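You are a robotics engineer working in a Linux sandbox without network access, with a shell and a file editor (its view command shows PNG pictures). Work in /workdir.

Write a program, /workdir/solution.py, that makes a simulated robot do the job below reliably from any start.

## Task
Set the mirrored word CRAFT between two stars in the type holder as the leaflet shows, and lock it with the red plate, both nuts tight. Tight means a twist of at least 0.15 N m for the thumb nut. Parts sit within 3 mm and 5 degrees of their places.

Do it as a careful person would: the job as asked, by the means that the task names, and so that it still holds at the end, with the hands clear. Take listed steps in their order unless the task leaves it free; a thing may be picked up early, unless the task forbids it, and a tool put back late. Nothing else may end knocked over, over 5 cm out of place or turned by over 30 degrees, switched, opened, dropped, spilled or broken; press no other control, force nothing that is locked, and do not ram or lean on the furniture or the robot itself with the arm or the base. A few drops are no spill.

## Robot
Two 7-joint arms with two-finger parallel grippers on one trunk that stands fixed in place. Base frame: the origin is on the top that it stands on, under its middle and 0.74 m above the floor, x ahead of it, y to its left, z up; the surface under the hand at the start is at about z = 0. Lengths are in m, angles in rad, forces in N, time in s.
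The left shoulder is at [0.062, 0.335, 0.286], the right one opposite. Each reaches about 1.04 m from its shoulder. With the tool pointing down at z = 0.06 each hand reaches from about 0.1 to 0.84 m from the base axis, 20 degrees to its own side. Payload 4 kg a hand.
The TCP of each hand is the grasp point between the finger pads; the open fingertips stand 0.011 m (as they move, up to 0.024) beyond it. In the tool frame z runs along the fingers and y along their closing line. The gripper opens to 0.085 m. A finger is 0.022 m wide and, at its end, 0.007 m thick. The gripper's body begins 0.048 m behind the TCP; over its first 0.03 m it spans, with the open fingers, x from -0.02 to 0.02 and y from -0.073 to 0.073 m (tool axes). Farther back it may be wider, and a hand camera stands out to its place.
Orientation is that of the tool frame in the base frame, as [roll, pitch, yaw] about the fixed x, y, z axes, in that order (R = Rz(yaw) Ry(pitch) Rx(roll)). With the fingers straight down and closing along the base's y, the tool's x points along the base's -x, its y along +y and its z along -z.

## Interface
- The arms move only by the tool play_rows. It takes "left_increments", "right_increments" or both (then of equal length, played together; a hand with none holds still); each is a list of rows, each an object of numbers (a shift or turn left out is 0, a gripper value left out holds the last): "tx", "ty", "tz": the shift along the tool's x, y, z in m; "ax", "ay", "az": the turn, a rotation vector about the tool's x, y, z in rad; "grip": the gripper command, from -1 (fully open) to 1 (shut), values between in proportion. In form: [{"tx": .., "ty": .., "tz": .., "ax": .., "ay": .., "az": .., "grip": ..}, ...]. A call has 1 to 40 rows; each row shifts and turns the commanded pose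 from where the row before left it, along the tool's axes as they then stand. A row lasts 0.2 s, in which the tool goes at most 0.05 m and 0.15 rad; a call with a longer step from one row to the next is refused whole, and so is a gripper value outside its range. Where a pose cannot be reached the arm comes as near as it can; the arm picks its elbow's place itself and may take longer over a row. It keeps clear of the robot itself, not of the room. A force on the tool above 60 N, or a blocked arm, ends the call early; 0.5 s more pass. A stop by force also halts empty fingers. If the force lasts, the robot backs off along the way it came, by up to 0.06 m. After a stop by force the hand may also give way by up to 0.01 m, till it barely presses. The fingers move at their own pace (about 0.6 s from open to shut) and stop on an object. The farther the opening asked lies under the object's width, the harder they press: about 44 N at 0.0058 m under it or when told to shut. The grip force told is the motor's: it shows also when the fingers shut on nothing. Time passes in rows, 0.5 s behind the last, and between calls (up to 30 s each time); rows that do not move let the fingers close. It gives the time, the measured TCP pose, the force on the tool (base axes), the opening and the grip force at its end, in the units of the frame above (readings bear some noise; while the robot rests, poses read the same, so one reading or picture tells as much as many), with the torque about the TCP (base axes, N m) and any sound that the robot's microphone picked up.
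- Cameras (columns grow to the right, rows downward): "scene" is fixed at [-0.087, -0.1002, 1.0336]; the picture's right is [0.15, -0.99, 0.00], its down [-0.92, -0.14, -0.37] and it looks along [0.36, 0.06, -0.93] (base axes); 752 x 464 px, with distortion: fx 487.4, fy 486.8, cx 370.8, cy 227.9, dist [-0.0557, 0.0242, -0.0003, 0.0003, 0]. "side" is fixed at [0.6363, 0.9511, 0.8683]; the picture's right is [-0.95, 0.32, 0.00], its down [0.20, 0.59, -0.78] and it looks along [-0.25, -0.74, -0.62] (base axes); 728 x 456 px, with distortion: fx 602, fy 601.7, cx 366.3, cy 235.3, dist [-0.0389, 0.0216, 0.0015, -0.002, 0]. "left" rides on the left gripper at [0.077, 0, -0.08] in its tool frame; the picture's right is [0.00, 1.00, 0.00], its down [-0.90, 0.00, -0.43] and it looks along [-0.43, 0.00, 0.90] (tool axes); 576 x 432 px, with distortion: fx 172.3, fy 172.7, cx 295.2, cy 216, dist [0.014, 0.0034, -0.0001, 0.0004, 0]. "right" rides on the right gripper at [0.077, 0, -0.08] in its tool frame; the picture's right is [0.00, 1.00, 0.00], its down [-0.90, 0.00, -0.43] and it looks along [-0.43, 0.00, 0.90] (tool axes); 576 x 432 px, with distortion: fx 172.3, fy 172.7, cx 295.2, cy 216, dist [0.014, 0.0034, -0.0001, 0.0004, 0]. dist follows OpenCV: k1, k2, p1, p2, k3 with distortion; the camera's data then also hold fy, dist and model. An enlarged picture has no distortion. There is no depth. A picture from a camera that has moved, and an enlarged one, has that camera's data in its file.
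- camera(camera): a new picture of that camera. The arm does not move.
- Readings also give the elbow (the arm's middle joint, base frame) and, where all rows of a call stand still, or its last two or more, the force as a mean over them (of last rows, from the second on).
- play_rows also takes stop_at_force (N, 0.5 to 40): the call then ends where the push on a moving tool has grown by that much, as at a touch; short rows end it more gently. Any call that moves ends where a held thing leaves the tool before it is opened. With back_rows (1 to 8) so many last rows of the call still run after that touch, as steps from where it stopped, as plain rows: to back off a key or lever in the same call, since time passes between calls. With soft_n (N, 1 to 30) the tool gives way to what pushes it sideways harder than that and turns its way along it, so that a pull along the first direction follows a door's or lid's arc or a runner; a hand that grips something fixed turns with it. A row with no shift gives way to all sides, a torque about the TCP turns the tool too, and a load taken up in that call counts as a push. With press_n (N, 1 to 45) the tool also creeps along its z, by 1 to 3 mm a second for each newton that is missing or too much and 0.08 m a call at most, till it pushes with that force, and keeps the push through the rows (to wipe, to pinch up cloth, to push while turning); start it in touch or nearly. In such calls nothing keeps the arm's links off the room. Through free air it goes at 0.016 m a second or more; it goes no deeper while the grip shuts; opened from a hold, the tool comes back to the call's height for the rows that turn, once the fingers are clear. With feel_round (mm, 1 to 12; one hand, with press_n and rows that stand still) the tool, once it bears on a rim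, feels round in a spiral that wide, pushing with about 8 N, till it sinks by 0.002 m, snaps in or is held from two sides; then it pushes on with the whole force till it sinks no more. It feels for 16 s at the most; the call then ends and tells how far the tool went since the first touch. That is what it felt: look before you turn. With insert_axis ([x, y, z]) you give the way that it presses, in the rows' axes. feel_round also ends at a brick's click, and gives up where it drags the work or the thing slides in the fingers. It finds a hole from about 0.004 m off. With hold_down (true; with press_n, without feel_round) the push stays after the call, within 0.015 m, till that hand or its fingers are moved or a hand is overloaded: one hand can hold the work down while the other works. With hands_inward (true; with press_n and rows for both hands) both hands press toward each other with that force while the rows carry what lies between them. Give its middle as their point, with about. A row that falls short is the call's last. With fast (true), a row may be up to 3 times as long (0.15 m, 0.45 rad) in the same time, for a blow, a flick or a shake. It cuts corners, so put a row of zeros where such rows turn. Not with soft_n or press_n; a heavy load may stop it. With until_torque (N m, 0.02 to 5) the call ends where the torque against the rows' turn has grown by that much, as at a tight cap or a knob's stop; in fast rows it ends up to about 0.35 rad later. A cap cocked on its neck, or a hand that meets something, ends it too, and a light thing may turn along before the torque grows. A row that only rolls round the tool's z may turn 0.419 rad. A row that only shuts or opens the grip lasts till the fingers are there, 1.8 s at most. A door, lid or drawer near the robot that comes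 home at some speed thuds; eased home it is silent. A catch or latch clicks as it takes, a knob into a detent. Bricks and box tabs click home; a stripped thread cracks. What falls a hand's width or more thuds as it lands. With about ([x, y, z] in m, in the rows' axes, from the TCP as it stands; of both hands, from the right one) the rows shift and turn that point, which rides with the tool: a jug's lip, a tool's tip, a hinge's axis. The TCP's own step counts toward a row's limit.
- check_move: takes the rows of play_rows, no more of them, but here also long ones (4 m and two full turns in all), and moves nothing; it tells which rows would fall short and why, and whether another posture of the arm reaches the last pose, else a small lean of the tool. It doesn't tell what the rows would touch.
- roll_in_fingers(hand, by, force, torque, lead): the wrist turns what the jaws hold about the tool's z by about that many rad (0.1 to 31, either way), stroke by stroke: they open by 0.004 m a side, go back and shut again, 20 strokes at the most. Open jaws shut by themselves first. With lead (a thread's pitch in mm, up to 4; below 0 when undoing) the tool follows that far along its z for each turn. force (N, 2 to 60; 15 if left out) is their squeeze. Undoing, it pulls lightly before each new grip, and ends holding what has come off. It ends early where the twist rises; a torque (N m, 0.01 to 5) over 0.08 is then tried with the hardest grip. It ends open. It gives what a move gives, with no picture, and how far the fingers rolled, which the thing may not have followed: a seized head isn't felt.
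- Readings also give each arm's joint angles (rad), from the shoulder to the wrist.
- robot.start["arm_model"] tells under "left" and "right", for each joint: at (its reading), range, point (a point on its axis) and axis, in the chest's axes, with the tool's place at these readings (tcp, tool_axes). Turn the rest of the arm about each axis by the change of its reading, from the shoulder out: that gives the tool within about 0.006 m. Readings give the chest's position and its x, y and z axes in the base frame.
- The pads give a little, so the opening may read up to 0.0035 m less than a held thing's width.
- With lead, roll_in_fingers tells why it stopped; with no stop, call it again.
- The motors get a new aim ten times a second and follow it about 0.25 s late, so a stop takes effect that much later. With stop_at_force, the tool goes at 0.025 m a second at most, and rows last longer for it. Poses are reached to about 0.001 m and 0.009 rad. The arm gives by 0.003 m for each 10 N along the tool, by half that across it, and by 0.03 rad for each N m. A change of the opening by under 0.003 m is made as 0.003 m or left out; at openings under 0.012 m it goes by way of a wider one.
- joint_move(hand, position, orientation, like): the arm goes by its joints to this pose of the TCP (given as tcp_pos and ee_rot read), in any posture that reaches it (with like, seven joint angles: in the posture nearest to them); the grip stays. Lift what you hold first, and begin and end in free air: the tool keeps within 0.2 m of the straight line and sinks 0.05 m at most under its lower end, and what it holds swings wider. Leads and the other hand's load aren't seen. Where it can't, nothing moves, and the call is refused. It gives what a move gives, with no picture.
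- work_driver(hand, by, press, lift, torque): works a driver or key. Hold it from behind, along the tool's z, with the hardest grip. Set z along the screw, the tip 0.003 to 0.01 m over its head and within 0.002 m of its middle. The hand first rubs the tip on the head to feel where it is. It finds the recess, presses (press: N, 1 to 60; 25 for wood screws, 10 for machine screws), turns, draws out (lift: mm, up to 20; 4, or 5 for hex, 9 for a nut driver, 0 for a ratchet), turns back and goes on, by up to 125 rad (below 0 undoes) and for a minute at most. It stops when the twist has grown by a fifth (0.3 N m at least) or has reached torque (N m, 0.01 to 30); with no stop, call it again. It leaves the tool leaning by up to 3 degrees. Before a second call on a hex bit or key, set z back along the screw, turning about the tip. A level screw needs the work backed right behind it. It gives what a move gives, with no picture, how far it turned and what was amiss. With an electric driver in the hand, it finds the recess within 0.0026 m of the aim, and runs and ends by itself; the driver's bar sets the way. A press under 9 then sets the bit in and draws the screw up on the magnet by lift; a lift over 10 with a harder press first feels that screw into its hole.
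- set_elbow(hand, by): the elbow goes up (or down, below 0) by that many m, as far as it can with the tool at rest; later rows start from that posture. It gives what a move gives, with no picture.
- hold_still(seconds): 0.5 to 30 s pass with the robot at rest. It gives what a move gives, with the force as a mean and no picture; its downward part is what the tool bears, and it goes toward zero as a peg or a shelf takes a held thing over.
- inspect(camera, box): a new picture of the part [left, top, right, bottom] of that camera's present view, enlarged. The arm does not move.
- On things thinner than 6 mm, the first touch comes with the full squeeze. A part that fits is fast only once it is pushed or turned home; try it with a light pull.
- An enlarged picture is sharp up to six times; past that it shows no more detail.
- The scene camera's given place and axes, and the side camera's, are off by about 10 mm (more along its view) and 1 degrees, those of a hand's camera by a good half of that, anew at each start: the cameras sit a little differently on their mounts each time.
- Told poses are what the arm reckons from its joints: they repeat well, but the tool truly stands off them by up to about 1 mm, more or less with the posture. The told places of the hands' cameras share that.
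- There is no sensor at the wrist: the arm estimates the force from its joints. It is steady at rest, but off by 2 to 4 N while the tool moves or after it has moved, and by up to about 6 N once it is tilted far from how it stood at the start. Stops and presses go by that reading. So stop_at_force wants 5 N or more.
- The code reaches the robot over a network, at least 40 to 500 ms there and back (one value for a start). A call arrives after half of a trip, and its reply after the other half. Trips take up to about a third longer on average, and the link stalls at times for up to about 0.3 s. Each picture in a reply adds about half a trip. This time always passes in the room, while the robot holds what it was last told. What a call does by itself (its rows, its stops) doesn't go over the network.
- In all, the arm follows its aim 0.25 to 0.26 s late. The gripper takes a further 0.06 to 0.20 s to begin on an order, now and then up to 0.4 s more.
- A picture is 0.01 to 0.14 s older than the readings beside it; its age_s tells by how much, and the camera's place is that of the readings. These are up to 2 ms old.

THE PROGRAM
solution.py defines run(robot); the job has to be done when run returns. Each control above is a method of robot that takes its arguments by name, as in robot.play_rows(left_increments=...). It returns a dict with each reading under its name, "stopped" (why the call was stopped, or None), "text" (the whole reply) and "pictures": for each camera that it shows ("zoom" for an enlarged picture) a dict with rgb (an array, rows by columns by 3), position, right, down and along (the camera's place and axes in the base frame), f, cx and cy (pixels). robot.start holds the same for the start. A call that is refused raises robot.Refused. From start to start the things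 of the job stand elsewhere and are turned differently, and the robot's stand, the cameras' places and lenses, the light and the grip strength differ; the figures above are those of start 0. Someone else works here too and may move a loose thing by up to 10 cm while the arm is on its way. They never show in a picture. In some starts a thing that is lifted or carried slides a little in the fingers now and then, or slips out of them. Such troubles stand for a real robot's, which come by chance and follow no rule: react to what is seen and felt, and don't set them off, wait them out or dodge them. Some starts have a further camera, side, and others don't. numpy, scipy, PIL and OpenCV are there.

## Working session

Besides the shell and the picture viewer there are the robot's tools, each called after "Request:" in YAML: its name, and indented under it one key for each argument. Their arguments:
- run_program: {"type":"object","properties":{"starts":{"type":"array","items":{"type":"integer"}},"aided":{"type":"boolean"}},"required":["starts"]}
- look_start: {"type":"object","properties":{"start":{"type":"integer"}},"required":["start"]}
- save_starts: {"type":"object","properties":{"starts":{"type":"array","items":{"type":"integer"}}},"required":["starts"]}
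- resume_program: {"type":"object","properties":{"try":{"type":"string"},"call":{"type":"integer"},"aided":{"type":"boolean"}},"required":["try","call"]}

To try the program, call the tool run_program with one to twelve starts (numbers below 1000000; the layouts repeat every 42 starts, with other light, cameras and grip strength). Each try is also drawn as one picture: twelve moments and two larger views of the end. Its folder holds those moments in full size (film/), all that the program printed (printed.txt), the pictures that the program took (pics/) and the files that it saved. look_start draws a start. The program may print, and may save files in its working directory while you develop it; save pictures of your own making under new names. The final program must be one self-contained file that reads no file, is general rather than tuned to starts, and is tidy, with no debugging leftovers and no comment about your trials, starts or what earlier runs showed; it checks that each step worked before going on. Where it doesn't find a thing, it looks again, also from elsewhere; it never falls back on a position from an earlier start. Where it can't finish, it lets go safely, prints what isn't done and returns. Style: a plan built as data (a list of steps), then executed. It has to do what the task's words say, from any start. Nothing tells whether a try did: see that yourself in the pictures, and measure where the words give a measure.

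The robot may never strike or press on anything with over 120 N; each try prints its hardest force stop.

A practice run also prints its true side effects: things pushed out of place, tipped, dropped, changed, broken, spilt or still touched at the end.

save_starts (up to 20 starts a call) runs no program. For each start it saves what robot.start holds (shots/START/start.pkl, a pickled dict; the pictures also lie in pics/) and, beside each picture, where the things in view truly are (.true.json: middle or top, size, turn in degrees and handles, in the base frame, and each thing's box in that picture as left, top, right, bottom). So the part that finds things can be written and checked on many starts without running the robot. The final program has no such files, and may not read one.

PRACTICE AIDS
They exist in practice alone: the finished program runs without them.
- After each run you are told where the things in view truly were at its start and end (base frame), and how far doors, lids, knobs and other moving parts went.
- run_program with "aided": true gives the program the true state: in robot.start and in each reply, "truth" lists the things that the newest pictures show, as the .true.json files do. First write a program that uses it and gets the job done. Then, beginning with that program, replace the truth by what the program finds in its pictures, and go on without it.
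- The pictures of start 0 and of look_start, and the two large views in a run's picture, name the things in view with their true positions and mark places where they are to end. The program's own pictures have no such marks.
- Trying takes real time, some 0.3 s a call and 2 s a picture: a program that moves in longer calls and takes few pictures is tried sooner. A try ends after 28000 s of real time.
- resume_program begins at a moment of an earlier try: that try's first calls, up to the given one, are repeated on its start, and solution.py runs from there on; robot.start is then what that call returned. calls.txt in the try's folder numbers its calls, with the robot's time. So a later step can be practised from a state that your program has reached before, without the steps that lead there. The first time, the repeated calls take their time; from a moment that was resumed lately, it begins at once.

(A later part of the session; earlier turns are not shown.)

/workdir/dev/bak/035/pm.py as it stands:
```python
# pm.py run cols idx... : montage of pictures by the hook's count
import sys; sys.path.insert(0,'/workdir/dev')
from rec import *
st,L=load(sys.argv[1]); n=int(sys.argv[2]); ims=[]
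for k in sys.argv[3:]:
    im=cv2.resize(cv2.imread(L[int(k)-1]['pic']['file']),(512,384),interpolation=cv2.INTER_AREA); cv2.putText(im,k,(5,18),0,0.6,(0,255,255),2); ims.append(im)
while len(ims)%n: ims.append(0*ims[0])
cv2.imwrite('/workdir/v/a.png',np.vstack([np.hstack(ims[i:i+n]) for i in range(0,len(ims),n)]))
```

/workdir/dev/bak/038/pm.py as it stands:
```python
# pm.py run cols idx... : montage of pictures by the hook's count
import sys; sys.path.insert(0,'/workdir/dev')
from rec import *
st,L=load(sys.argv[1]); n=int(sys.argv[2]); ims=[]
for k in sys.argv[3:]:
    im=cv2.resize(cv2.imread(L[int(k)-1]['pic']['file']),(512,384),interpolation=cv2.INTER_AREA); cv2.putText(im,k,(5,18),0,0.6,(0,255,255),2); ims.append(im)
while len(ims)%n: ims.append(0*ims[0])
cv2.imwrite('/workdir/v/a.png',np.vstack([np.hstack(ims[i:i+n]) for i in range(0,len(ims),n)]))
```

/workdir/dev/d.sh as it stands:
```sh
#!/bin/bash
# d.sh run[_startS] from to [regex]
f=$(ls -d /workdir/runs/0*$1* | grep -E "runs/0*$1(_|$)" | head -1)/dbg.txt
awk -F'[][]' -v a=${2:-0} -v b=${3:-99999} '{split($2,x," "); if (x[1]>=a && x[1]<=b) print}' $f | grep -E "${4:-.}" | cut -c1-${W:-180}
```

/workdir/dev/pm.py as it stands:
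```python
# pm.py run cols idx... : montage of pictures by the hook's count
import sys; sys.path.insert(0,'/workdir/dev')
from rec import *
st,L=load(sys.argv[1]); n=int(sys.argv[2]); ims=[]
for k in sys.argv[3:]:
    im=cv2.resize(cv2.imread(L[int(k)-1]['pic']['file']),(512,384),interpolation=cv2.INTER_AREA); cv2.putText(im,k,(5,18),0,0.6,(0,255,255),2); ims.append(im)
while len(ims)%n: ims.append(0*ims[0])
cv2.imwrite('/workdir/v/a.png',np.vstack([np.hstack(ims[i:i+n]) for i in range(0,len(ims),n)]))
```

Request:
run_program:
  starts: [20,2,25,26,27,28,30,31,32,33]

```text
start 20: the program ran to its end; ended at 1736 s after 1275 calls; force stops 1, the hardest at 66 N; side effects: none; picture: runs/040_start20/film.png
truly, at the start (base frame, m): type holder middle [0.289, 0.086, 0.019], turned -89.0 degrees; star type block middle [0.139, 0.007, 0.014], turned 123.0 degrees; letter t type block middle [0.395, 0.47, 0.014], turned 88.0 degrees; letter f type block middle [0.128, 0.126, 0.014], turned -78.0 degrees; letter a type block middle [0.437, 0.271, 0.014], turned 121.0 degrees; letter r type block middle [0.421, 0.177, 0.014], turned 58.0 degrees; letter c type block middle [0.439, 0.124, 0.014], turned -65.0 degrees; star type block middle [0.364, 0.258, 0.014], turned 34.0 degrees; keeper plate middle [0.409, -0.096, 0.015], turned -75.0 degrees; thumb nut middle [0.076, 0.027, 0.006], turned -20.0 degrees; thumb nut middle [0.222, -0.032, 0.006], turned -96.0 degrees; plate rest middle [0.409, -0.096, 0.006], turned -75.0 degrees; leaflet middle [0.613, 0.239, 0.133], turned -79.0 degrees; letter l type block middle [0.34, 0.37, 0.014], turned -87.0 degrees; letter k type block middle [0.27, 0.31, 0.014], turned -93.0 degrees
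truly, at the end (base frame, m): type holder middle [0.289, 0.086, 0.019], turned -89.0 degrees; star type block middle [0.139, 0.007, 0.014], turned 123.0 degrees; letter t type block middle [0.395, 0.47, 0.014], turned 88.0 degrees; letter f type block middle [0.128, 0.126, 0.014], turned -78.0 degrees; letter a type block middle [0.437, 0.271, 0.014], turned 121.0 degrees; letter r type block middle [0.421, 0.177, 0.014], turned 58.0 degrees; letter c type block middle [0.439, 0.124, 0.014], turned -65.0 degrees; star type block middle [0.364, 0.258, 0.014], turned 34.0 degrees; keeper plate middle [0.409, -0.096, 0.015], turned -75.0 degrees; thumb nut middle [0.066, 0.022, 0.006], turned -11.0 degrees; thumb nut middle [0.222, -0.032, 0.006], turned -96.0 degrees; letter l type block middle [0.34, 0.37, 0.014], turned -87.0 degrees; letter k type block middle [0.27, 0.31, 0.014], turned -93.0 degrees; washi tape middle [0.685, -0.55, 0.008], turned -79.0 degrees
Done: find the leaflet
Setback in 'find the parts': not to be seen: nut
Setback in 'find the parts': the right arm finds no free way
Setback in 'find the parts': the right arm finds no free way
Setback in 'find the parts': the right arm finds no free way
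Setback in 'find the parts': the right arm finds no free way
Setback in 'find the parts': the right arm did not get where it was sent
Setback in 'find the parts': the right arm did not get where it was sent
Done: find the parts
Setback in 'stand up what has fallen': the fingers cannot get at the fallen nut
Done: find the parts
Setback in 'stand up what has fallen': the fingers cannot get at the fallen nut
Done: find the parts
Setback in 'stand up what has fallen': the fingers cannot get at the fallen nut
Done: find the parts
Setback in 'stand up what has fallen': the fingers cannot get at the fallen nut
Done: find the parts
Setback in 'stand up what has fallen': the right arm did not close its fingers on the nut
Done: find the parts
Setback in 'stand up what has fallen': the fingers cannot get at the fallen nut
Done: find the parts
Setback in 'stand up what has fallen': the fingers cannot get at the fallen nut
Done: find the parts
Setback in 'stand up what has fallen': the fingers cannot get at the fallen nut
Done: find the parts
Setback in 'stand up what has fallen': the fingers cannot get at the fallen nut
Done: find the parts
Setback in 'stand up what has fallen': the fingers cannot get at the fallen nut
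Done: find the parts
Done: take the hands away
Not done: stand up what has fallen; set block 1, *; set block 2, T; set block 3, F; set block 4, A; set block 5, R; set block 6, C; set block 7, *; lay the plate on; put a nut on the stud at the free end; tighten the nut at the free end; put a nut on the stud at the handle; tighten the nut at the handle
real time 2228, sim 1736, calls 1275, pictures 439

start 2: the program ran to its end; ended at 906 s after 494 calls; force stops 0; side effects: none; picture: runs/040_start2/film.png
truly, at the start (base frame, m): type holder middle [0.329, -0.171, 0.019], turned -93.0 degrees; star type block middle [0.373, 0.256, 0.014], turned -172.0 degrees; letter t type block middle [0.327, 0.045, 0.014], turned 70.0 degrees; letter f type block middle [0.178, -0.128, 0.014], turned -24.0 degrees; letter a type block middle [0.207, -0.283, 0.014], turned 8.0 degrees; letter r type block middle [0.415, -0.044, 0.014], turned 32.0 degrees; letter c type block middle [0.255, -0.086, 0.014], turned -178.0 degrees; star type block middle [0.238, 0.017, 0.014], turned 71.0 degrees; keeper plate middle [0.434, -0.31, 0.015], turned -91.0 degrees; thumb nut middle [0.218, -0.234, 0.006], turned 102.0 degrees; thumb nut middle [0.188, -0.34, 0.006], turned -124.0 degrees; letter k type block middle [0.32, 0.11, 0.014], turned -93.0 degrees; leaflet middle [0.64, -0.088, 0.133], turned -74.0 degrees; letter l type block middle [0.39, 0.17, 0.014], turned -87.0 degrees; eraser middle [0.72, -0.6, 0.006], turned -104.0 degrees; plate rest middle [0.434, -0.31, 0.006], turned -91.0 degrees
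truly, at the end (base frame, m): type holder middle [0.328, -0.171, 0.019], turned -93.0 degrees; star type block middle [0.334, -0.053, 0.026], turned -92.0 degrees; letter t type block middle [0.334, -0.07, 0.026], turned -93.0 degrees; letter f type block middle [0.332, -0.088, 0.026], turned -93.0 degrees; letter a type block middle [0.331, -0.108, 0.026], turned -93.0 degrees; letter r type block middle [0.33, -0.129, 0.026], turned -93.0 degrees; letter c type block middle [0.329, -0.148, 0.026], turned -92.0 degrees; star type block middle [0.328, -0.166, 0.026], turned -92.0 degrees; keeper plate middle [0.331, -0.11, 0.023], turned -93.0 degrees; thumb nut middle [0.336, -0.008, 0.032], turned 1.0 degrees; thumb nut middle [0.326, -0.212, 0.032], turned 128.0 degrees; plate rest middle [0.434, -0.31, 0.006], turned -91.0 degrees
Done: find the leaflet
Done: find the parts
Done: set block 1, *
Done: set block 2, T
Done: set block 3, F
Done: set block 4, A
Done: set block 5, R
Done: set block 6, C
Done: set block 7, *
Done: lay the plate on
Done: put a nut on the stud at the free end
Done: tighten the nut at the free end
Done: put a nut on the stud at the handle
Done: tighten the nut at the handle
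Done: take the hands away
real time 1349, sim 906, calls 494, pictures 115

start 25: the program ran to its end; ended at 1080 s after 830 calls; force stops 0; side effects: none; picture: runs/040_start25/film.png
truly, at the start (base frame, m): type holder middle [0.344, -0.028, 0.019], turned -90.0 degrees; star type block middle [0.424, -0.015, 0.014], turned -123.0 degrees; letter t type block middle [0.505, 0.173, 0.014], turned 130.0 degrees; letter f type block middle [0.245, 0.001, 0.014], turned -26.0 degrees; letter a type block middle [0.407, 0.151, 0.014], turned -35.0 degrees; letter r type block middle [0.321, 0.405, 0.014], turned -21.0 degrees; letter c type block middle [0.449, 0.07, 0.014], turned 141.0 degrees; star type block middle [0.225, 0.127, 0.014], turned -114.0 degrees; keeper plate middle [0.456, -0.192, 0.015], turned -101.0 degrees; thumb nut middle [0.203, -0.08, 0.006], turned -94.0 degrees; thumb nut middle [0.216, -0.166, 0.006], turned 37.0 degrees; plate rest middle [0.456, -0.192, 0.006], turned -101.0 degrees; letter l type block middle [0.39, 0.27, 0.014], turned -87.0 degrees; letter k type block middle [0.32, 0.21, 0.014], turned -93.0 degrees; leaflet middle [0.664, 0.072, 0.133], turned -96.0 degrees; eraser middle [0.72, -0.5, 0.006], turned -104.0 degrees
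truly, at the end (base frame, m): type holder middle [0.344, -0.028, 0.019], turned -90.0 degrees; star type block middle [0.345, -0.022, 0.026], turned -90.0 degrees; letter t type block middle [0.345, 0.073, 0.026], turned -90.0 degrees; letter f type block middle [0.345, 0.056, 0.026], turned -90.0 degrees; letter a type block middle [0.345, 0.036, 0.026], turned -90.0 degrees; letter r type block middle [0.344, 0.015, 0.026], turned -90.0 degrees; letter c type block middle [0.344, -0.004, 0.026], turned -90.0 degrees; star type block middle [0.344, 0.09, 0.026], turned -90.0 degrees; keeper plate middle [0.344, 0.034, 0.023], turned -90.0 degrees; thumb nut middle [0.344, -0.069, 0.032], turned -18.0 degrees; thumb nut middle [0.345, 0.135, 0.032], turned -14.0 degrees; letter l type block middle [0.39, 0.27, 0.014], turned -87.0 degrees; letter k type block middle [0.32, 0.21, 0.014], turned -93.0 degrees
Done: find the leaflet
Setback in 'find the parts': block * is no longer where it was
Done: find the parts
Done: set block 1, *
Done: set block 2, T
Setback in 'set block 3, F': the F slipped out of the fingers
Done: find the parts
Done: set block 3, F
Done: set block 4, A
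Done: set block 5, R
Setback in 'set block 6, C': the C slipped out of the fingers
Done: find the parts
Done: set block 6, C
Setback in 'set block 7, *': the * slipped out of the fingers
Done: find the parts
Setback in 'stand up what has fallen': the * slipped out of the fingers
Done: find the parts
Setback in 'stand up what has fallen': the * slipped out of the fingers
Done: find the parts
Done: stand up what has fallen
Done: find the parts
Done: stand up what has fallen
Done: set block 7, *
Done: lay the plate on
Setback in 'put a nut on the stud at the free end': the nut slipped out of the fingers
Done: find the parts
Setback in 'put a nut on the stud at the free end': the nut slipped out of the fingers
Done: find the parts
Done: put a nut on the stud at the free end
Done: tighten the nut at the free end
Done: put a nut on the stud at the handle
Done: tighten the nut at the handle
Done: take the hands away
real time 1572, sim 1080, calls 830, pictures 207

start 26: the program ran to its end; ended at 1167 s after 833 calls; force stops 0; side effects: none; picture: runs/040_start26/film.png
truly, at the start (base frame, m): type holder middle [0.498, -0.027, 0.019], turned 174.0 degrees; star type block middle [0.383, 0.143, 0.014], turned 100.0 degrees; letter t type block middle [0.754, 0.097, 0.014], turned -117.0 degrees; letter f type block middle [0.749, 0.201, 0.014], turned -156.0 degrees; letter a type block middle [0.563, 0.089, 0.014], turned 175.0 degrees; letter r type block middle [0.717, -0.103, 0.014], turned -52.0 degrees; letter c type block middle [0.65, 0.207, 0.014], turned -79.0 degrees; star type block middle [0.681, 0.151, 0.014], turned -123.0 degrees; keeper plate middle [0.29, -0.128, 0.015], turned 180.0 degrees; thumb nut middle [0.476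, 0.166, 0.006], turned 14.0 degrees; thumb nut middle [0.209, 0.006, 0.006], turned 23.0 degrees; plate rest middle [0.29, -0.128, 0.006], turned 180.0 degrees; leaflet middle [0.608, -0.362, 0.133], turned -172.0 degrees; letter k type block middle [0.71, -0.02, 0.014], turned 177.0 degrees; letter l type block middle [0.77, -0.09, 0.014], turned -177.0 degrees
truly, at the end (base frame, m): type holder middle [0.498, -0.027, 0.019], turned 174.0 degrees; star type block middle [0.616, -0.039, 0.026], turned 174.0 degrees; letter t type block middle [0.599, -0.038, 0.026], turned 174.0 degrees; letter f type block middle [0.581, -0.036, 0.026], turned 174.0 degrees; letter a type block middle [0.562, -0.034, 0.026], turned 174.0 degrees; letter r type block middle [0.541, -0.031, 0.026], turned 174.0 degrees; letter c type block middle [0.521, -0.03, 0.026], turned 174.0 degrees; star type block middle [0.503, -0.027, 0.026], turned 174.0 degrees; keeper plate middle [0.559, -0.033, 0.023], turned -6.0 degrees; thumb nut middle [0.66, -0.044, 0.032], turned 21.0 degrees; thumb nut middle [0.457, -0.023, 0.032], turned -179.0 degrees; leaflet middle [0.608, -0.362, 0.133], turned -172.0 degrees; plate rest middle [0.29, -0.128, 0.006], turned 180.0 degrees
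Done: find the leaflet
Done: find the parts
Done: set block 1, *
Done: set block 2, T
Done: set block 3, F
Done: set block 4, A
Done: set block 5, R
Done: set block 6, C
Setback in 'set block 7, *': block T has left its place in the holder
Done: find the parts
Done: stand up what has fallen
Done: stand up what has fallen
Done: stand up what has fallen
Done: stand up what has fallen
Done: stand up what has fallen
Done: find the parts
Setback in 'set block 2, T': the T is no longer where it was
Done: find the parts
Done: set block 2, T
Done: set block 3, F
Done: set block 4, A
Done: set block 5, R
Done: set block 6, C
Done: set block 7, *
Done: lay the plate on
Done: put a nut on the stud at the free end
Done: tighten the nut at the free end
Done: put a nut on the stud at the handle
Done: tighten the nut at the handle
Setback in 'take the hands away': the right arm did not get where it was sent
Setback in 'find the parts': the right arm did not get where it was sent
Done: find the parts
Done: take the hands away
real time 1689, sim 1167, calls 833, pictures 197

start 27: the program ran to its end; ended at 432 s after 387 calls; force stops 0; side effects: none; picture: runs/040_start27/film.png
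truly, at the start (base frame, m): type holder middle [0.328, -0.043, 0.019], turned -92.0 degrees; star type block middle [0.206, 0.226, 0.014], turned -109.0 degrees; letter t type block middle [0.586, 0.255, 0.014], turned 60.0 degrees; letter f type block middle [0.215, -0.07, 0.014], turned 173.0 degrees; letter a type block middle [0.255, 0.213, 0.014], turned 96.0 degrees; letter r type block middle [0.259, -0.098, 0.014], turned -60.0 degrees; letter c type block middle [0.398, -0.045, 0.014], turned 37.0 degrees; star type block middle [0.103, 0.224, 0.014], turned 155.0 degrees; keeper plate middle [0.429, -0.216, 0.015], turned -90.0 degrees; thumb nut middle [0.209, -0.126, 0.006], turned -154.0 degrees; thumb nut middle [0.279, -0.281, 0.006], turned -85.0 degrees; plate rest middle [0.429, -0.216, 0.006], turned -90.0 degrees; letter l type block middle [0.39, 0.27, 0.014], turned -87.0 degrees; letter k type block middle [0.32, 0.21, 0.014], turned -93.0 degrees; leaflet middle [0.621, -0.003, 0.133], turned -82.0 degrees; eraser middle [0.72, -0.5, 0.006], turned -104.0 degrees
truly, at the end (base frame, m): type holder middle [0.328, -0.043, 0.019], turned -92.0 degrees; star type block middle [0.18, 0.179, 0.014], turned -90.0 degrees; letter t type block middle [0.586, 0.255, 0.014], turned 60.0 degrees; letter f type block middle [0.215, -0.07, 0.014], turned 173.0 degrees; letter a type block middle [0.255, 0.213, 0.014], turned 96.0 degrees; letter r type block middle [0.259, -0.098, 0.014], turned -60.0 degrees; letter c type block middle [0.398, -0.045, 0.014], turned 37.0 degrees; star type block middle [0.103, 0.224, 0.014], turned 155.0 degrees; keeper plate middle [0.429, -0.216, 0.015], turned -90.0 degrees; thumb nut middle [0.209, -0.126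, 0.006], turned -154.0 degrees; thumb nut middle [0.279, -0.281, 0.006], turned -85.0 degrees; letter l type block middle [0.39, 0.27, 0.014], turned -87.0 degrees; letter k type block middle [0.32, 0.21, 0.014], turned -93.0 degrees
Done: find the leaflet
Done: find the parts
Setback in 'set block 1, *': the * is no longer where it was
Done: find the parts
Setback in 'set block 1, *': the * is no longer where it was
Done: find the parts
Setback in 'set block 1, *': the * is no longer where it was
Done: find the parts
Setback in 'set block 1, *': the * is no longer where it was
Done: find the parts
Setback in 'set block 1, *': the * is no longer where it was
Done: find the parts
Setback in 'set block 1, *': the * is no longer where it was
Done: find the parts
Setback in 'set block 1, *': the * is no longer where it was
Done: find the parts
Setback in 'set block 1, *': the * is no longer where it was
Done: find the parts
Setback in 'set block 1, *': the * is no longer where it was
Done: find the parts
Done: stand up what has fallen
Setback in 'set block 1, *': the * slipped out of the fingers
Done: find the parts
Done: take the hands away
Not done: set block 1, *; set block 2, T; set block 3, F; set block 4, A; set block 5, R; set block 6, C; set block 7, *; lay the plate on; put a nut on the stud at the free end; tighten the nut at the free end; put a nut on the stud at the handle; tighten the nut at the handle
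real time 664, sim 432, calls 387, pictures 136

start 28: the program ran to its end; ended at 1072 s after 641 calls; force stops 0; side effects: none; picture: runs/040_start28/film.png
truly, at the start (base frame, m): type holder middle [0.48, -0.005, 0.019], turned -178.0 degrees; star type block middle [0.834, 0.025, 0.014], turned -107.0 degrees; letter t type block middle [0.476, 0.144, 0.014], turned -40.0 degrees; letter f type block middle [0.431, 0.218, 0.014], turned 17.0 degrees; letter a type block middle [0.473, -0.138, 0.014], turned -60.0 degrees; letter r type block middle [0.558, -0.102, 0.014], turned 177.0 degrees; letter c type block middle [0.653, -0.193, 0.014], turned 46.0 degrees; star type block middle [0.721, -0.142, 0.014], turned 85.0 degrees; keeper plate middle [0.321, -0.132, 0.015], turned 155.0 degrees; thumb nut middle [0.319, 0.084, 0.006], turned 86.0 degrees; thumb nut middle [0.363, 0.169, 0.006], turned -146.0 degrees; leaflet middle [0.514, -0.377, 0.133], turned -172.0 degrees; plate rest middle [0.321, -0.132, 0.006], turned 155.0 degrees
truly, at the end (base frame, m): type holder middle [0.479, -0.005, 0.019], turned -178.0 degrees; star type block middle [0.485, -0.005, 0.026], turned -177.0 degrees; letter t type block middle [0.58, -0.001, 0.026], turned -178.0 degrees; letter f type block middle [0.563, -0.002, 0.026], turned -178.0 degrees; letter a type block middle [0.543, -0.002, 0.026], turned -178.0 degrees; letter r type block middle [0.522, -0.004, 0.026], turned -178.0 degrees; letter c type block middle [0.503, -0.004, 0.026], turned -178.0 degrees; star type block middle [0.597, 0.0, 0.026], turned -178.0 degrees; keeper plate middle [0.54, -0.003, 0.023], turned -178.0 degrees; thumb nut middle [0.642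, 0.002, 0.032], turned 134.0 degrees; thumb nut middle [0.438, -0.007, 0.032], turned -156.0 degrees; leaflet middle [0.514, -0.377, 0.133], turned -172.0 degrees; plate rest middle [0.321, -0.132, 0.006], turned 155.0 degrees
Done: find the leaflet
Done: find the parts
Setback in 'set block 1, *': the * is no longer where it was
Done: find the parts
Setback in 'set block 1, *': the * slipped out of the fingers
Done: find the parts
Done: stand up what has fallen
Done: set block 1, *
Done: set block 2, T
Done: set block 3, F
Done: set block 4, A
Done: set block 5, R
Done: set block 6, C
Done: set block 7, *
Done: lay the plate on
Done: put a nut on the stud at the free end
Done: tighten the nut at the free end
Setback in 'put a nut on the stud at the handle': the nut slipped out of the fingers
Done: find the parts
Done: put a nut on the stud at the handle
Done: tighten the nut at the handle
Done: take the hands away
real time 1476, sim 1072, calls 641, pictures 150

start 30: the program ran to its end; ended at 1212 s after 870 calls; force stops 0; side effects: none; picture: runs/040_start30/film.png
truly, at the start (base frame, m): type holder middle [0.277, -0.038, 0.019], turned -91.0 degrees; star type block middle [0.262, 0.195, 0.014], turned -138.0 degrees; letter t type block middle [0.329, 0.181, 0.014], turned 147.0 degrees; letter f type block middle [0.348, 0.064, 0.014], turned -141.0 degrees; letter a type block middle [0.207, 0.361, 0.014], turned -106.0 degrees; letter r type block middle [0.229, 0.429, 0.014], turned -90.0 degrees; letter c type block middle [0.089, 0.085, 0.014], turned 7.0 degrees; star type block middle [0.172, 0.413, 0.014], turned 102.0 degrees; keeper plate middle [0.395, -0.162, 0.015], turned -98.0 degrees; thumb nut middle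 [0.143, -0.105, 0.006], turned -97.0 degrees; thumb nut middle [0.109, -0.211, 0.006], turned 85.0 degrees; leaflet middle [0.579, 0.091, 0.133], turned -97.0 degrees; plate rest middle [0.395, -0.162, 0.006], turned -98.0 degrees; letter l type block middle [0.34, 0.32, 0.014], turned -87.0 degrees; letter k type block middle [0.27, 0.26, 0.014], turned -93.0 degrees
truly, at the end (base frame, m): type holder middle [0.278, -0.039, 0.019], turned -91.0 degrees; star type block middle [0.28, 0.079, 0.026], turned -91.0 degrees; letter t type block middle [0.279, 0.062, 0.026], turned -91.0 degrees; letter f type block middle [0.279, 0.044, 0.026], turned -91.0 degrees; letter a type block middle [0.279, 0.025, 0.026], turned -91.0 degrees; letter r type block middle [0.278, 0.004, 0.026], turned -91.0 degrees; letter c type block middle [0.278, -0.016, 0.026], turned -91.0 degrees; star type block middle [0.277, -0.034, 0.026], turned -91.0 degrees; keeper plate middle [0.278, 0.022, 0.023], turned -91.0 degrees; thumb nut middle [0.281, 0.124, 0.032], turned 126.0 degrees; thumb nut middle [0.277, -0.08, 0.032], turned -22.0 degrees; letter l type block middle [0.34, 0.32, 0.014], turned -87.0 degrees; letter k type block middle [0.27, 0.26, 0.014], turned -93.0 degrees; washi tape middle [0.685, -0.6, 0.008], turned -79.0 degrees
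Done: find the leaflet
Done: find the parts
Done: set block 1, *
Done: set block 2, T
Done: set block 3, F
Done: set block 4, A
Done: set block 5, R
Setback in 'set block 6, C': block T has left its place in the holder
Done: find the parts
Done: stand up what has fallen
Done: stand up what has fallen
Done: stand up what has fallen
Done: stand up what has fallen
Done: stand up what has fallen
Done: find the parts
Done: set block 2, T
Done: set block 3, F
Done: set block 4, A
Setback in 'set block 5, R': the R is no longer where it was
Done: find the parts
Done: set block 5, R
Done: set block 6, C
Done: set block 7, *
Done: lay the plate on
Done: put a nut on the stud at the free end
Done: tighten the nut at the free end
Done: put a nut on the stud at the handle
Done: tighten the nut at the handle
Done: take the hands away
real time 1683, sim 1212, calls 870, pictures 195

start 31: the program ran to its end; ended at 1183 s after 721 calls; force stops 0; side effects: none; picture: runs/040_start31/film.png
truly, at the start (base frame, m): type holder middle [0.275, 0.042, 0.019], turned -90.0 degrees; star type block middle [0.313, 0.506, 0.014], turned 105.0 degrees; letter t type block middle [0.407, 0.263, 0.014], turned 4.0 degrees; letter f type block middle [0.394, 0.361, 0.014], turned 48.0 degrees; letter a type block middle [0.369, 0.192, 0.014], turned -78.0 degrees; letter r type block middle [0.078, 0.057, 0.014], turned -83.0 degrees; letter c type block middle [0.183, 0.072, 0.014], turned 99.0 degrees; star type block middle [0.121, 0.263, 0.014], turned 150.0 degrees; keeper plate middle [0.409, -0.176, 0.015], turned -107.0 degrees; thumb nut middle [0.173, 0.007, 0.006], turned -6.0 degrees; thumb nut middle [0.102, -0.106, 0.006], turned 86.0 degrees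; plate rest middle [0.409, -0.176, 0.006], turned -107.0 degrees; leaflet middle [0.615, 0.17, 0.133], turned -93.0 degrees; letter l type block middle [0.34, 0.32, 0.014], turned -87.0 degrees; letter k type block middle [0.27, 0.26, 0.014], turned -93.0 degrees
truly, at the end (base frame, m): type holder middle [0.275, 0.043, 0.019], turned -90.0 degrees; star type block middle [0.275, 0.161, 0.026], turned -90.0 degrees; letter t type block middle [0.276, 0.144, 0.026], turned -90.0 degrees; letter f type block middle [0.275, 0.126, 0.026], turned -90.0 degrees; letter a type block middle [0.275, 0.107, 0.026], turned -90.0 degrees; letter r type block middle [0.275, 0.086, 0.026], turned -90.0 degrees; letter c type block middle [0.274, 0.066, 0.026], turned -91.0 degrees; star type block middle [0.275, 0.048, 0.026], turned -90.0 degrees; keeper plate middle [0.275, 0.105, 0.023], turned -91.0 degrees; thumb nut middle [0.276, 0.206, 0.032], turned -111.0 degrees; thumb nut middle [0.274, 0.002, 0.032], turned 135.0 degrees; letter l type block middle [0.34, 0.32, 0.014], turned -87.0 degrees; letter k type block middle [0.27, 0.26, 0.014], turned -93.0 degrees; washi tape middle [0.685, -0.6, 0.008], turned -79.0 degrees
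Done: find the leaflet
Done: find the parts
Done: set block 1, *
Done: set block 2, T
Done: set block 3, F
Done: set block 4, A
Done: set block 5, R
Setback in 'set block 6, C': block C does not sit in its place
Done: find the parts
Done: stand up what has fallen
Setback in 'set block 6, C': the C slipped out of the fingers
Done: find the parts
Done: stand up what has fallen
Done: find the parts
Done: set block 6, C
Done: set block 7, *
Done: lay the plate on
Done: put a nut on the stud at the free end
Done: tighten the nut at the free end
Setback in 'put a nut on the stud at the handle': the nut slipped out of the fingers
Done: find the parts
Done: put a nut on the stud at the handle
Done: tighten the nut at the handle
Done: take the hands away
real time 1600, sim 1183, calls 721, pictures 166

start 32: the program ran to its end; ended at 1042 s after 554 calls; force stops 0; side effects: none; picture: runs/040_start32/film.png
truly, at the start (base frame, m): type holder middle [0.325, 0.04, 0.019], turned 84.0 degrees; star type block middle [0.435, 0.179, 0.014], turned 78.0 degrees; letter t type block middle [0.224, 0.416, 0.014], turned -32.0 degrees; letter f type block middle [0.193, 0.227, 0.014], turned 18.0 degrees; letter a type block middle [0.49, 0.234, 0.014], turned 69.0 degrees; letter r type block middle [0.342, 0.437, 0.014], turned 125.0 degrees; letter c type block middle [0.277, 0.499, 0.014], turned 61.0 degrees; star type block middle [0.331, 0.262, 0.014], turned 170.0 degrees; keeper plate middle [0.494, -0.015, 0.015], turned -102.0 degrees; thumb nut middle [0.158, 0.057, 0.006], turned -86.0 degrees; thumb nut middle [0.202, -0.126, 0.006], turned -115.0 degrees; plate rest middle [0.494, -0.015, 0.006], turned -102.0 degrees; letter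 l type block middle [0.39, 0.37, 0.014], turned -87.0 degrees; letter k type block middle [0.32, 0.31, 0.014], turned -93.0 degrees; leaflet middle [0.685, 0.074, 0.133], turned -93.0 degrees
truly, at the end (base frame, m): type holder middle [0.325, 0.04, 0.019], turned 84.0 degrees; star type block middle [0.311, -0.077, 0.026], turned 84.0 degrees; letter t type block middle [0.314, -0.06, 0.026], turned 84.0 degrees; letter f type block middle [0.315, -0.042, 0.026], turned 84.0 degrees; letter a type block middle [0.318, -0.023, 0.026], turned 84.0 degrees; letter r type block middle [0.32, -0.002, 0.026], turned 84.0 degrees; letter c type block middle [0.322, 0.017, 0.026], turned 84.0 degrees; star type block middle [0.324, 0.036, 0.026], turned 84.0 degrees; keeper plate middle [0.318, -0.02, 0.023], turned -96.0 degrees; thumb nut middle [0.329, 0.081, 0.032], turned -8.0 degrees; thumb nut middle [0.306, -0.122, 0.032], turned 92.0 degrees; letter l type block middle [0.39, 0.37, 0.014], turned -87.0 degrees; letter k type block middle [0.32, 0.31, 0.014], turned -93.0 degrees
Done: find the leaflet
Done: find the parts
Done: set block 1, *
Done: set block 2, T
Done: set block 3, F
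Done: set block 4, A
Done: set block 5, R
Done: set block 6, C
Done: set block 7, *
Done: lay the plate on
Done: put a nut on the stud at the free end
Setback in 'tighten the nut at the free end': the wrist is hindered from turning the nut
Done: find the parts
Done: tighten the nut at the free end
Done: put a nut on the stud at the handle
Done: tighten the nut at the handle
Done: take the hands away
real time 1451, sim 1042, calls 554, pictures 126

start 33: the program ran to its end; ended at 1016 s after 617 calls; force stops 0; side effects: none; picture: runs/040_start33/film.png
truly, at the start (base frame, m): type holder middle [0.23, -0.055, 0.019], turned -90.0 degrees; star type block middle [-0.036, 0.182, 0.014], turned -24.0 degrees; letter t type block middle [0.177, 0.359, 0.014], turned 29.0 degrees; letter f type block middle [0.38, 0.08, 0.014], turned 175.0 degrees; letter a type block middle [0.117, -0.07, 0.014], turned 39.0 degrees; letter r type block middle [0.12, 0.222, 0.014], turned -69.0 degrees; letter c type block middle [0.104, 0.054, 0.014], turned 154.0 degrees; star type block middle [0.269, 0.221, 0.014], turned -19.0 degrees; keeper plate middle [0.358, -0.146, 0.015], turned -93.0 degrees; thumb nut middle [0.133, -0.165, 0.006], turned -14.0 degrees; thumb nut middle [0.237, -0.307, 0.006], turned -59.0 degrees; leaflet middle [0.552, -0.025, 0.133], turned -82.0 degrees; plate rest middle [0.358, -0.146, 0.006], turned -93.0 degrees; letter l type block middle [0.29, 0.27, 0.014], turned -87.0 degrees; letter k type block middle [0.22, 0.21, 0.014], turned -93.0 degrees; eraser middle [0.62, -0.5, 0.006], turned -104.0 degrees
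truly, at the end (base frame, m): type holder middle [0.23, -0.055, 0.019], turned -90.0 degrees; star type block middle [0.231, -0.05, 0.026], turned -90.0 degrees; letter t type block middle [0.23, 0.046, 0.026], turned -90.0 degrees; letter f type block middle [0.23, 0.029, 0.026], turned -90.0 degrees; letter a type block middle [0.231, 0.009, 0.026], turned -90.0 degrees; letter r type block middle [0.231, -0.012, 0.026], turned -90.0 degrees; letter c type block middle [0.231, -0.031, 0.026], turned -90.0 degrees; star type block middle [0.23, 0.063, 0.026], turned -90.0 degrees; keeper plate middle [0.231, 0.006, 0.023], turned -90.0 degrees; thumb nut middle [0.231, -0.096, 0.032], turned -172.0 degrees; thumb nut middle [0.23, 0.108, 0.032], turned -66.0 degrees; letter l type block middle [0.29, 0.27, 0.014], turned -87.0 degrees; washi tape middle [0.635, -0.65, 0.008], turned -79.0 degrees; eraser middle [0.62, -0.5, 0.006], turned -104.0 degrees; letter k type block middle [0.22, 0.21, 0.014], turned -93.0 degrees
Done: find the leaflet
Done: find the parts
Done: set block 1, *
Done: set block 2, T
Done: set block 3, F
Done: set block 4, A
Done: set block 5, R
Done: set block 6, C
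Done: set block 7, *
Done: lay the plate on
Setback in 'put a nut on the stud at the free end': the left arm did not close its fingers on the nut
Done: find the parts
Done: put a nut on the stud at the free end
Done: tighten the nut at the free end
Done: put a nut on the stud at the handle
Done: tighten the nut at the handle
Done: take the hands away
real time 1485, sim 1016, calls 617, pictures 131
```

```bash
cd /workdir/dev && W=190 ./d.sh 40_start27 55 110 'choose|recognise|supports|>>|SIL|patches|KNOWN' | head -30
```

```text
[ 60  28  86.0]   supports [0.97, 0.36]
[ 60  28  86.0] recognise K (319.2 210.0 0.0|-93.0) 
[ 61  29  86.0]   supports [0.95, 0.55, 0.51]
[ 61  29  86.0] recognise L (388.9 270.0 0.0|-87.5) (4.0s)
[ 62  30  86.0]   supports [0.71, 0.69, 0.36]
[ 62  30  86.0] recognise F (215.4 -69.4 0.0|172.6) 
[ 63  31  86.0]   supports [0.88, 0.36]
[ 63  31  86.0] recognise R (259.1 -97.9 0.0|-60.5) 
[ 64  32  86.0]   supports [0.74, 0.29]
[ 64  32  86.0] recognise nut (279.9 -280.8 0.0|0.0) 
[ 65  33  86.0]   supports [0.95, 0.36]
[ 65  33  86.0] recognise nut (209.4 -125.6 0.0|-0.0) 
[ 65  33  86.0] scan KNOWN plate(429.2 -220.1 12.0|-90.2) holder(329.0 16.9 0.0|-91.7) plate rest(429.2 -220.1 0.0|-90.2) C(397.5 -46.9 0.0|37.3) *(102.0 222.9 0.0|155.3) T(585.5 254.1 0.0|6
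[ 71  35 101.8]   supports [0.85, 0.47, 0.41]
[ 71  35 101.8] recognise A (255.3 212.1 0.0|96.2) 
[ 71  35 101.8] scan KNOWN plate(429.2 -220.1 12.0|-90.2) holder(329.0 16.9 0.0|-91.7) plate rest(429.2 -220.1 0.0|-90.2) C(397.5 -46.9 0.0|37.3) *(102.0 222.9 0.0|155.3) T(585.5 254.1 0.0|6
[ 71  35 101.8] >> Done: find the parts
[ 71  35 101.8] choose * (205.2 224.4 0.0|-108.5) right final True q [ 0.57  1.32  0.04 -0.07  0.   -0.  ] goal (-57.0 0.0 12.0|-0.0) 
[ 77  36 115.6]   supports [0.45]
[ 77  36 115.6] recognise small thing (205.2 224.4 0.0|-108.5) 
[ 77  36 115.6] >> Setback in 'set block 1, *': the * is no longer where it was
[ 80  37 118.2] patches * (206.0 227.6 0.0|-0.0) 
[ 98  43 134.3] SIL * 6 views merit 0.84 centre [206.58 226.58  12.88] tilt 1 up [0.01 0.01 1.  ] (1.0s)
[ 99  44 134.3]   supports [0.81]
[ 99  44 134.3] recognise * (206.3 226.4 0.0|-108.6) 
[102  45 138.8] scan KNOWN plate(429.2 -220.1 12.0|-90.2) holder(329.0 16.9 0.0|-91.7) plate rest(429.2 -220.1 0.0|-90.2) C(397.5 -46.9 0.0|37.3) *(102.0 222.9 0.0|155.3) T(585.5 254.1 0.0|6
[102  45 138.8] >> Done: find the parts
[102  45 138.8] choose * (206.3 226.4 0.0|-108.6) right final True q [ 0.57  1.31  0.04 -0.07  0.   -0.  ] goal (-57.0 0.0 12.0|-0.0) 
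[106  46 143.0]   supports [0.5]
[106  46 143.0] recognise L (206.0 237.9 0.0|-106.0) 
```

```bash
cd /workdir/dev && for s in 26 30; do n=$(grep -n "has left its place" ../runs/040_start$s/dbg.txt | head -1 | cut -d: -f1); sed -n "$((n-16)),${n}p" ../runs/040_start$s/dbg.txt | cut -c1-200; echo; done
```

```text
[261  86 317.2] grip 34.0 -> 33.8 
[263  86 319.8] travel left (678.7 149.9 85.9|57.5) err [0.68 0.04 0.83|0.4 -4.0 -2.1] j [ 0.47  1.02  0.47  0.97 -0.43  1.23 -1.06] 
[264  87 319.8]   supports [0.94]
[264  87 319.8] recognise * (681.7 151.4 0.0|-122.5) 
[265  87 321.9] straight False (679.5 148.1 59.9|57.5) err [0.24 0.31 0.93|0.4 -2.0 -1.3] F [1.6, 2.5, 0.0] 
[266  87 323.8] straight False (679.5 148.1 35.9|57.5) err [-0.60 0.49 -0.17|0.4 -2.0 -1.3] F [0.5, 0.8, 0.7] 
[267  87 325.0] grip 0.0 -> 22.0 
[268  87 326.9] straight False (679.5 147.7 85.9|57.5) err [-0.21 -0.62 0.62|-0.8 1.0 -2.6] F [-1.4, 1.0, -2.0] 
[270  87 330.1] travel left (516.9 -29.2 140.0|-6.0) err [-0.03 -0.47 0.60|6.6 -2.0 3.0] j [ 0.79  0.79  0.25  1.23 -0.19  1.15 -0.43] (4.8s)
[273  90 330.1] fit sup 0.81 n [(28, 28), (25, 25), (20, 20)] (558.7 -33.7 -1.4|173.8) d[-0.11 0.18 -1.44|0.5 -0.8 -3.8] 
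[273  90 330.1] fit sup 1.00 n [(20, 20), (0, 0), (0, 0)] (615.4 -39.9 12.0|174.1) d[0.08 0.15 0.00|0.0 0.0 5.1] 
[273  90 330.1] fit sup 1.00 n [(0, 0), (28, 28), (0, 0)] (561.7 -33.9 12.0|174.4) d[0.06 -0.32 0.00|0.0 0.0 4.2] 
[273  90 330.1] fit sup 1.00 n [(0, 0), (24, 24), (0, 0)] (581.2 -35.5 12.0|174.0) d[0.04 -0.36 0.00|0.0 0.0 -0.3] 
[273  90 330.1] fit sup 1.00 n [(0, 0), (12, 12), (28, 28)] (521.1 -29.9 12.0|174.0) d[0.26 0.01 0.00|0.0 0.0 -4.2] 
[273  90 330.1] fit sup 0.50 n [(10, 10), (10, 10), (0, 0)] (598.5 -37.7 12.0|173.5) d[0.01 -0.09 0.00|0.0 0.0 -5.4] 
[273  90 330.1] fit sup 1.00 n [(0, 0), (43, 43), (0, 0)] (540.8 -31.5 12.0|174.2) d[0.04 -0.27 0.00|0.0 0.0 4.5] 
[273  90 330.1] >> Setback in 'set block 7, *': block T has left its place in the holder

[279  83 352.1] travel right (276.5 -20.6 85.7|88.6) err [0.03 -0.30 -0.04|-1.2 -1.8 -0.1] j [ 0.61  0.56 -0.48  2.04  0.42  0.64  0.17] 
[280  83 354.1] straight False (276.5 -20.6 58.2|88.6) err [0.22 -0.50 -0.24|-1.2 -1.8 -0.1] F [-0.3, -2.1, 1.9] (3.0s)
[281  83 354.9] straight False (276.5 -20.6 58.2|88.6) err [0.33 -0.30 -0.54|-1.2 -1.8 -0.1] F [-0.4, -2.0, 1.9] 
[282  83 356.8] straight False (276.5 -20.6 48.2|88.6) err [0.13 -0.00 0.36|0.8 -1.8 -0.1] F [-1.6, -2.8, 0.4] (3.3s)
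[282  83 356.8] lower_onto left -0.36 load in holder [-0.07 -0.03 -0.37|-0.8 -1.8 0.1] F [-1.6, -2.8, 0.4] (9.5s)
[283  83 358.0] straight False (276.6 -17.9 48.1|88.6) err [-0.18 0.03 0.25|0.6 -1.3 -0.0] F [-1.3, -3.3, 1.2] 
[284  83 358.9] grip 33.9 -> 34.0 
[285  83 360.3] straight False (276.5 -18.2 97.9|88.6) err [0.51 0.20 0.23|-1.7 -0.6 -0.0] F [0.8, -2.1, 0.4] 
[287  83 361.2] travel right (277.3 -19.8 140.0|88.6) err [-0.23 -0.12 -0.30|-3.6 2.0 -0.0] j [ 0.54  0.45 -0.56  1.97  0.33  0.8   0.26] 
[290  86 361.2] fit sup 0.87 n [(16, 16), (22, 22), (33, 33)] (278.3 22.4 -0.1|-91.6) d[-0.19 -0.05 -0.12|0.1 -2.3 -1.2] 
[290  86 361.2] fit sup 1.00 n [(0, 0), (10, 10), (24, 24)] (276.9 -15.7 12.0|-91.7) d[0.63 -0.36 0.00|0.0 0.0 -2.6] 
[290  86 361.2] fit sup 1.00 n [(0, 0), (24, 24), (0, 0)] (278.7 44.2 12.0|-91.4) d[0.43 -0.27 0.00|0.0 0.0 1.6] 
[290  86 361.2] fit sup 1.00 n [(20, 20), (0, 0), (0, 0)] (280.1 79.4 12.0|-91.5) d[-0.44 0.09 0.00|0.0 0.0 2.4] 
[290  86 361.2] fit sup 0.42 n [(9, 10), (10, 10), (0, 0)] (279.5 61.9 12.0|-93.8) d[0.03 -0.09 0.00|0.0 0.0 -37.5] 
[290  86 361.2] fit sup 1.00 n [(0, 0), (28, 28), (0, 0)] (278.3 24.7 12.0|-91.5) d[0.36 -0.22 0.00|0.0 0.0 1.1] 
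[290  86 361.2] fit sup 1.00 n [(0, 0), (43, 43), (0, 0)] (277.4 3.7 12.0|-91.8) d[0.31 -0.21 0.00|0.0 0.0 2.8] 
[290  86 361.2] >> Setback in 'set block 6, C': block T has left its place in the holder
```

```bash
cd /workdir/dev && python3 pm.py 40_start27 3 36 46 44; n=$(grep -n "does not sit" ../runs/040_start31/dbg.txt | head -1 | cut -d: -f1); sed -n "$((n-32)),${n}p" ../runs/040_start31/dbg.txt | cut -c1-180
```

```text
[244  77 360.7] straight False (182.1 74.2 59.9|-81.1) err [0.66 -0.08 -0.27|1.6 4.0 -3.0] F [1.9, 0.6, 0.6] 
[245  77 362.9] straight False (182.1 74.2 35.9|-81.1) err [-0.13 0.40 -0.57|0.6 -4.0 4.0] F [0.1, -0.3, 0.4] 
[246  77 364.2] grip 0.0 -> 21.9 
[247  77 366.3] straight False (182.0 74.2 86.3|-81.2) err [-0.25 -0.29 -0.32|-0.0 -2.7 2.0] F [0.1, -0.8, -1.7] 
[249  77 372.2] travel right (273.8 60.9 140.0|89.3) err [0.42 -0.16 0.60|1.6 1.0 -1.9] j [ 1.09  0.52  0.02  1.76 -0.01  0.87  0.5 ] (8.4s)
[252  80 372.2] fit sup 0.91 n [(27, 27), (28, 28), (21, 21)] (274.6 102.9 -0.9|-90.5) d[-0.01 0.29 -0.86|0.5 -0.9 -0.5] 
[252  80 372.2] fit sup 1.00 n [(0, 0), (28, 28), (0, 0)] (274.7 105.8 12.0|-90.5) d[0.13 -0.05 0.00|0.0 0.0 0.0] 
[252  80 372.2] fit sup 1.00 n [(10, 10), (10, 10), (0, 0)] (275.2 142.9 12.0|-90.6) d[0.06 0.02 0.00|0.0 0.0 -5.7] 
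[252  80 372.2] fit sup 1.00 n [(0, 0), (24, 24), (0, 0)] (274.6 125.4 12.0|-90.5) d[0.14 -0.02 0.00|0.0 0.0 -1.8] 
[252  80 372.2] fit sup 1.00 n [(0, 0), (43, 43), (0, 0)] (274.7 84.8 12.0|-90.9) d[0.13 -0.05 0.00|0.0 0.0 -0.1] 
[252  80 372.2] fit sup 1.00 n [(20, 20), (0, 0), (0, 0)] (274.7 160.0 12.0|-90.5) d[0.05 0.05 0.00|0.0 0.0 2.8] 
[252  80 372.2] measure_holder True (274.6 102.9 0.0|-90.5) seats A(-3.0 0.1 12.0|-0.0) T(-40.0 0.2 12.0|-0.1) F(-22.5 -0.2 12.0|-0.0) R(18.0 0.3 12.0|-0.4) *(-57.1 -0.4 12.0|0.0) 
[253  81 372.2] search C 0.89 (273.1 64.1 102.7|-90.4) 
[253  81 372.2] fit sup 1.00 n [(30, 30)] (273.3 63.9 102.7|-90.6) d[0.22 -0.35 -0.04|0.6 -0.6 -3.7] 
[253  81 372.2] measure_load hold [2.76 0.31 -36.72|7.0 -3.4 -3141.3] w 21.9 
[255  81 375.8] travel right (274.6 60.7 86.7|89.5) err [-0.23 0.53 0.84|-0.5 1.4 4.3] j [ 1.09  0.61  0.04  1.82 -0.03  0.72  0.52] (3.2s)
[256  81 377.9] straight False (274.6 60.7 59.2|89.5) err [-0.24 -0.17 0.94|-0.6 -0.6 -4.7] F [-0.1, -0.4, 0.3] 
[257  81 380.6] STOP stopped in row 7 (right hand): the force on the tool changed by as much as was asked; the commanded pose now lies on the row's line, as far along as the tool g
[257  81 380.6] straight True (274.6 60.7 49.2|89.5) err [-0.25 -0.08 -2.56|-0.6 -0.6 -4.7] F [0.5, -0.5, -0.1] (3.7s)
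[257  81 380.6] lower_onto left 2.56 load in holder [0.27 -0.07 2.56|0.6 -0.6 4.7] F [0.5, -0.5, -0.1] (9.7s)
[258  81 382.1] straight False (274.5 62.8 54.4|89.7) err [0.16 -0.12 0.36|-0.0 -0.0 -0.0] F [1.2, -0.8, 0.3] (3.1s)
[259  81 383.3] grip 33.9 -> 34.0 
[260  81 385.0] straight False (274.6 63.2 104.3|89.7) err [0.40 -0.00 -0.20|-0.0 2.0 -2.0] F [0.3, -1.5, 0.2] 
[262  81 386.5] travel right (274.5 60.9 140.0|89.8) err [0.12 0.04 0.20|1.6 0.0 2.0] j [ 1.08  0.51  0.02  1.76 -0.01  0.87  0.51] 
[265  84 386.5] fit sup 0.78 n [(25, 25), (25, 25), (35, 35)] (274.4 102.9 -0.6|-90.5) d[-0.05 -0.22 -0.60|0.6 -1.8 0.4] 
[265  84 386.5] fit sup 1.00 n [(0, 0), (28, 28), (0, 0)] (274.5 106.0 12.0|-90.5) d[-0.07 -0.00 0.00|0.0 0.0 0.6] 
[265  84 386.5] fit sup 1.00 n [(10, 10), (10, 10), (0, 0)] (274.9 143.0 12.0|-90.4) d[-0.04 -0.02 0.00|0.0 0.0 3.8] 
[265  84 386.5] fit sup 1.00 n [(0, 0), (24, 24), (0, 0)] (274.4 125.5 12.0|-90.4) d[-0.07 -0.02 0.00|0.0 0.0 2.3] 
[265  84 386.5] fit sup 1.00 n [(0, 0), (8, 8), (28, 28)] (274.2 63.3 12.0|-89.9) d[2.14 0.15 0.00|0.0 0.0 10.8] 
[265  84 386.5] fit sup 1.00 n [(0, 0), (43, 43), (0, 0)] (274.5 85.0 12.0|-90.6) d[-0.09 0.01 0.00|0.0 0.0 4.5] 
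[265  84 386.5] fit sup 1.00 n [(20, 20), (0, 0), (0, 0)] (274.4 160.1 12.0|-90.5) d[-0.06 -0.02 0.00|0.0 0.0 -0.4] 
[265  84 386.5] measure_holder True (274.4 102.9 0.0|-90.5) seats A(-3.0 0.1 12.0|0.0) T(-40.1 0.2 12.0|0.1) F(-22.6 -0.2 12.0|0.1) C(39.6 0.2 12.0|0.6) R(17.9 0.3 12.0|-0.1) *(-57
[265  84 386.5] >> Setback in 'set block 6, C': block C does not sit in its place
```

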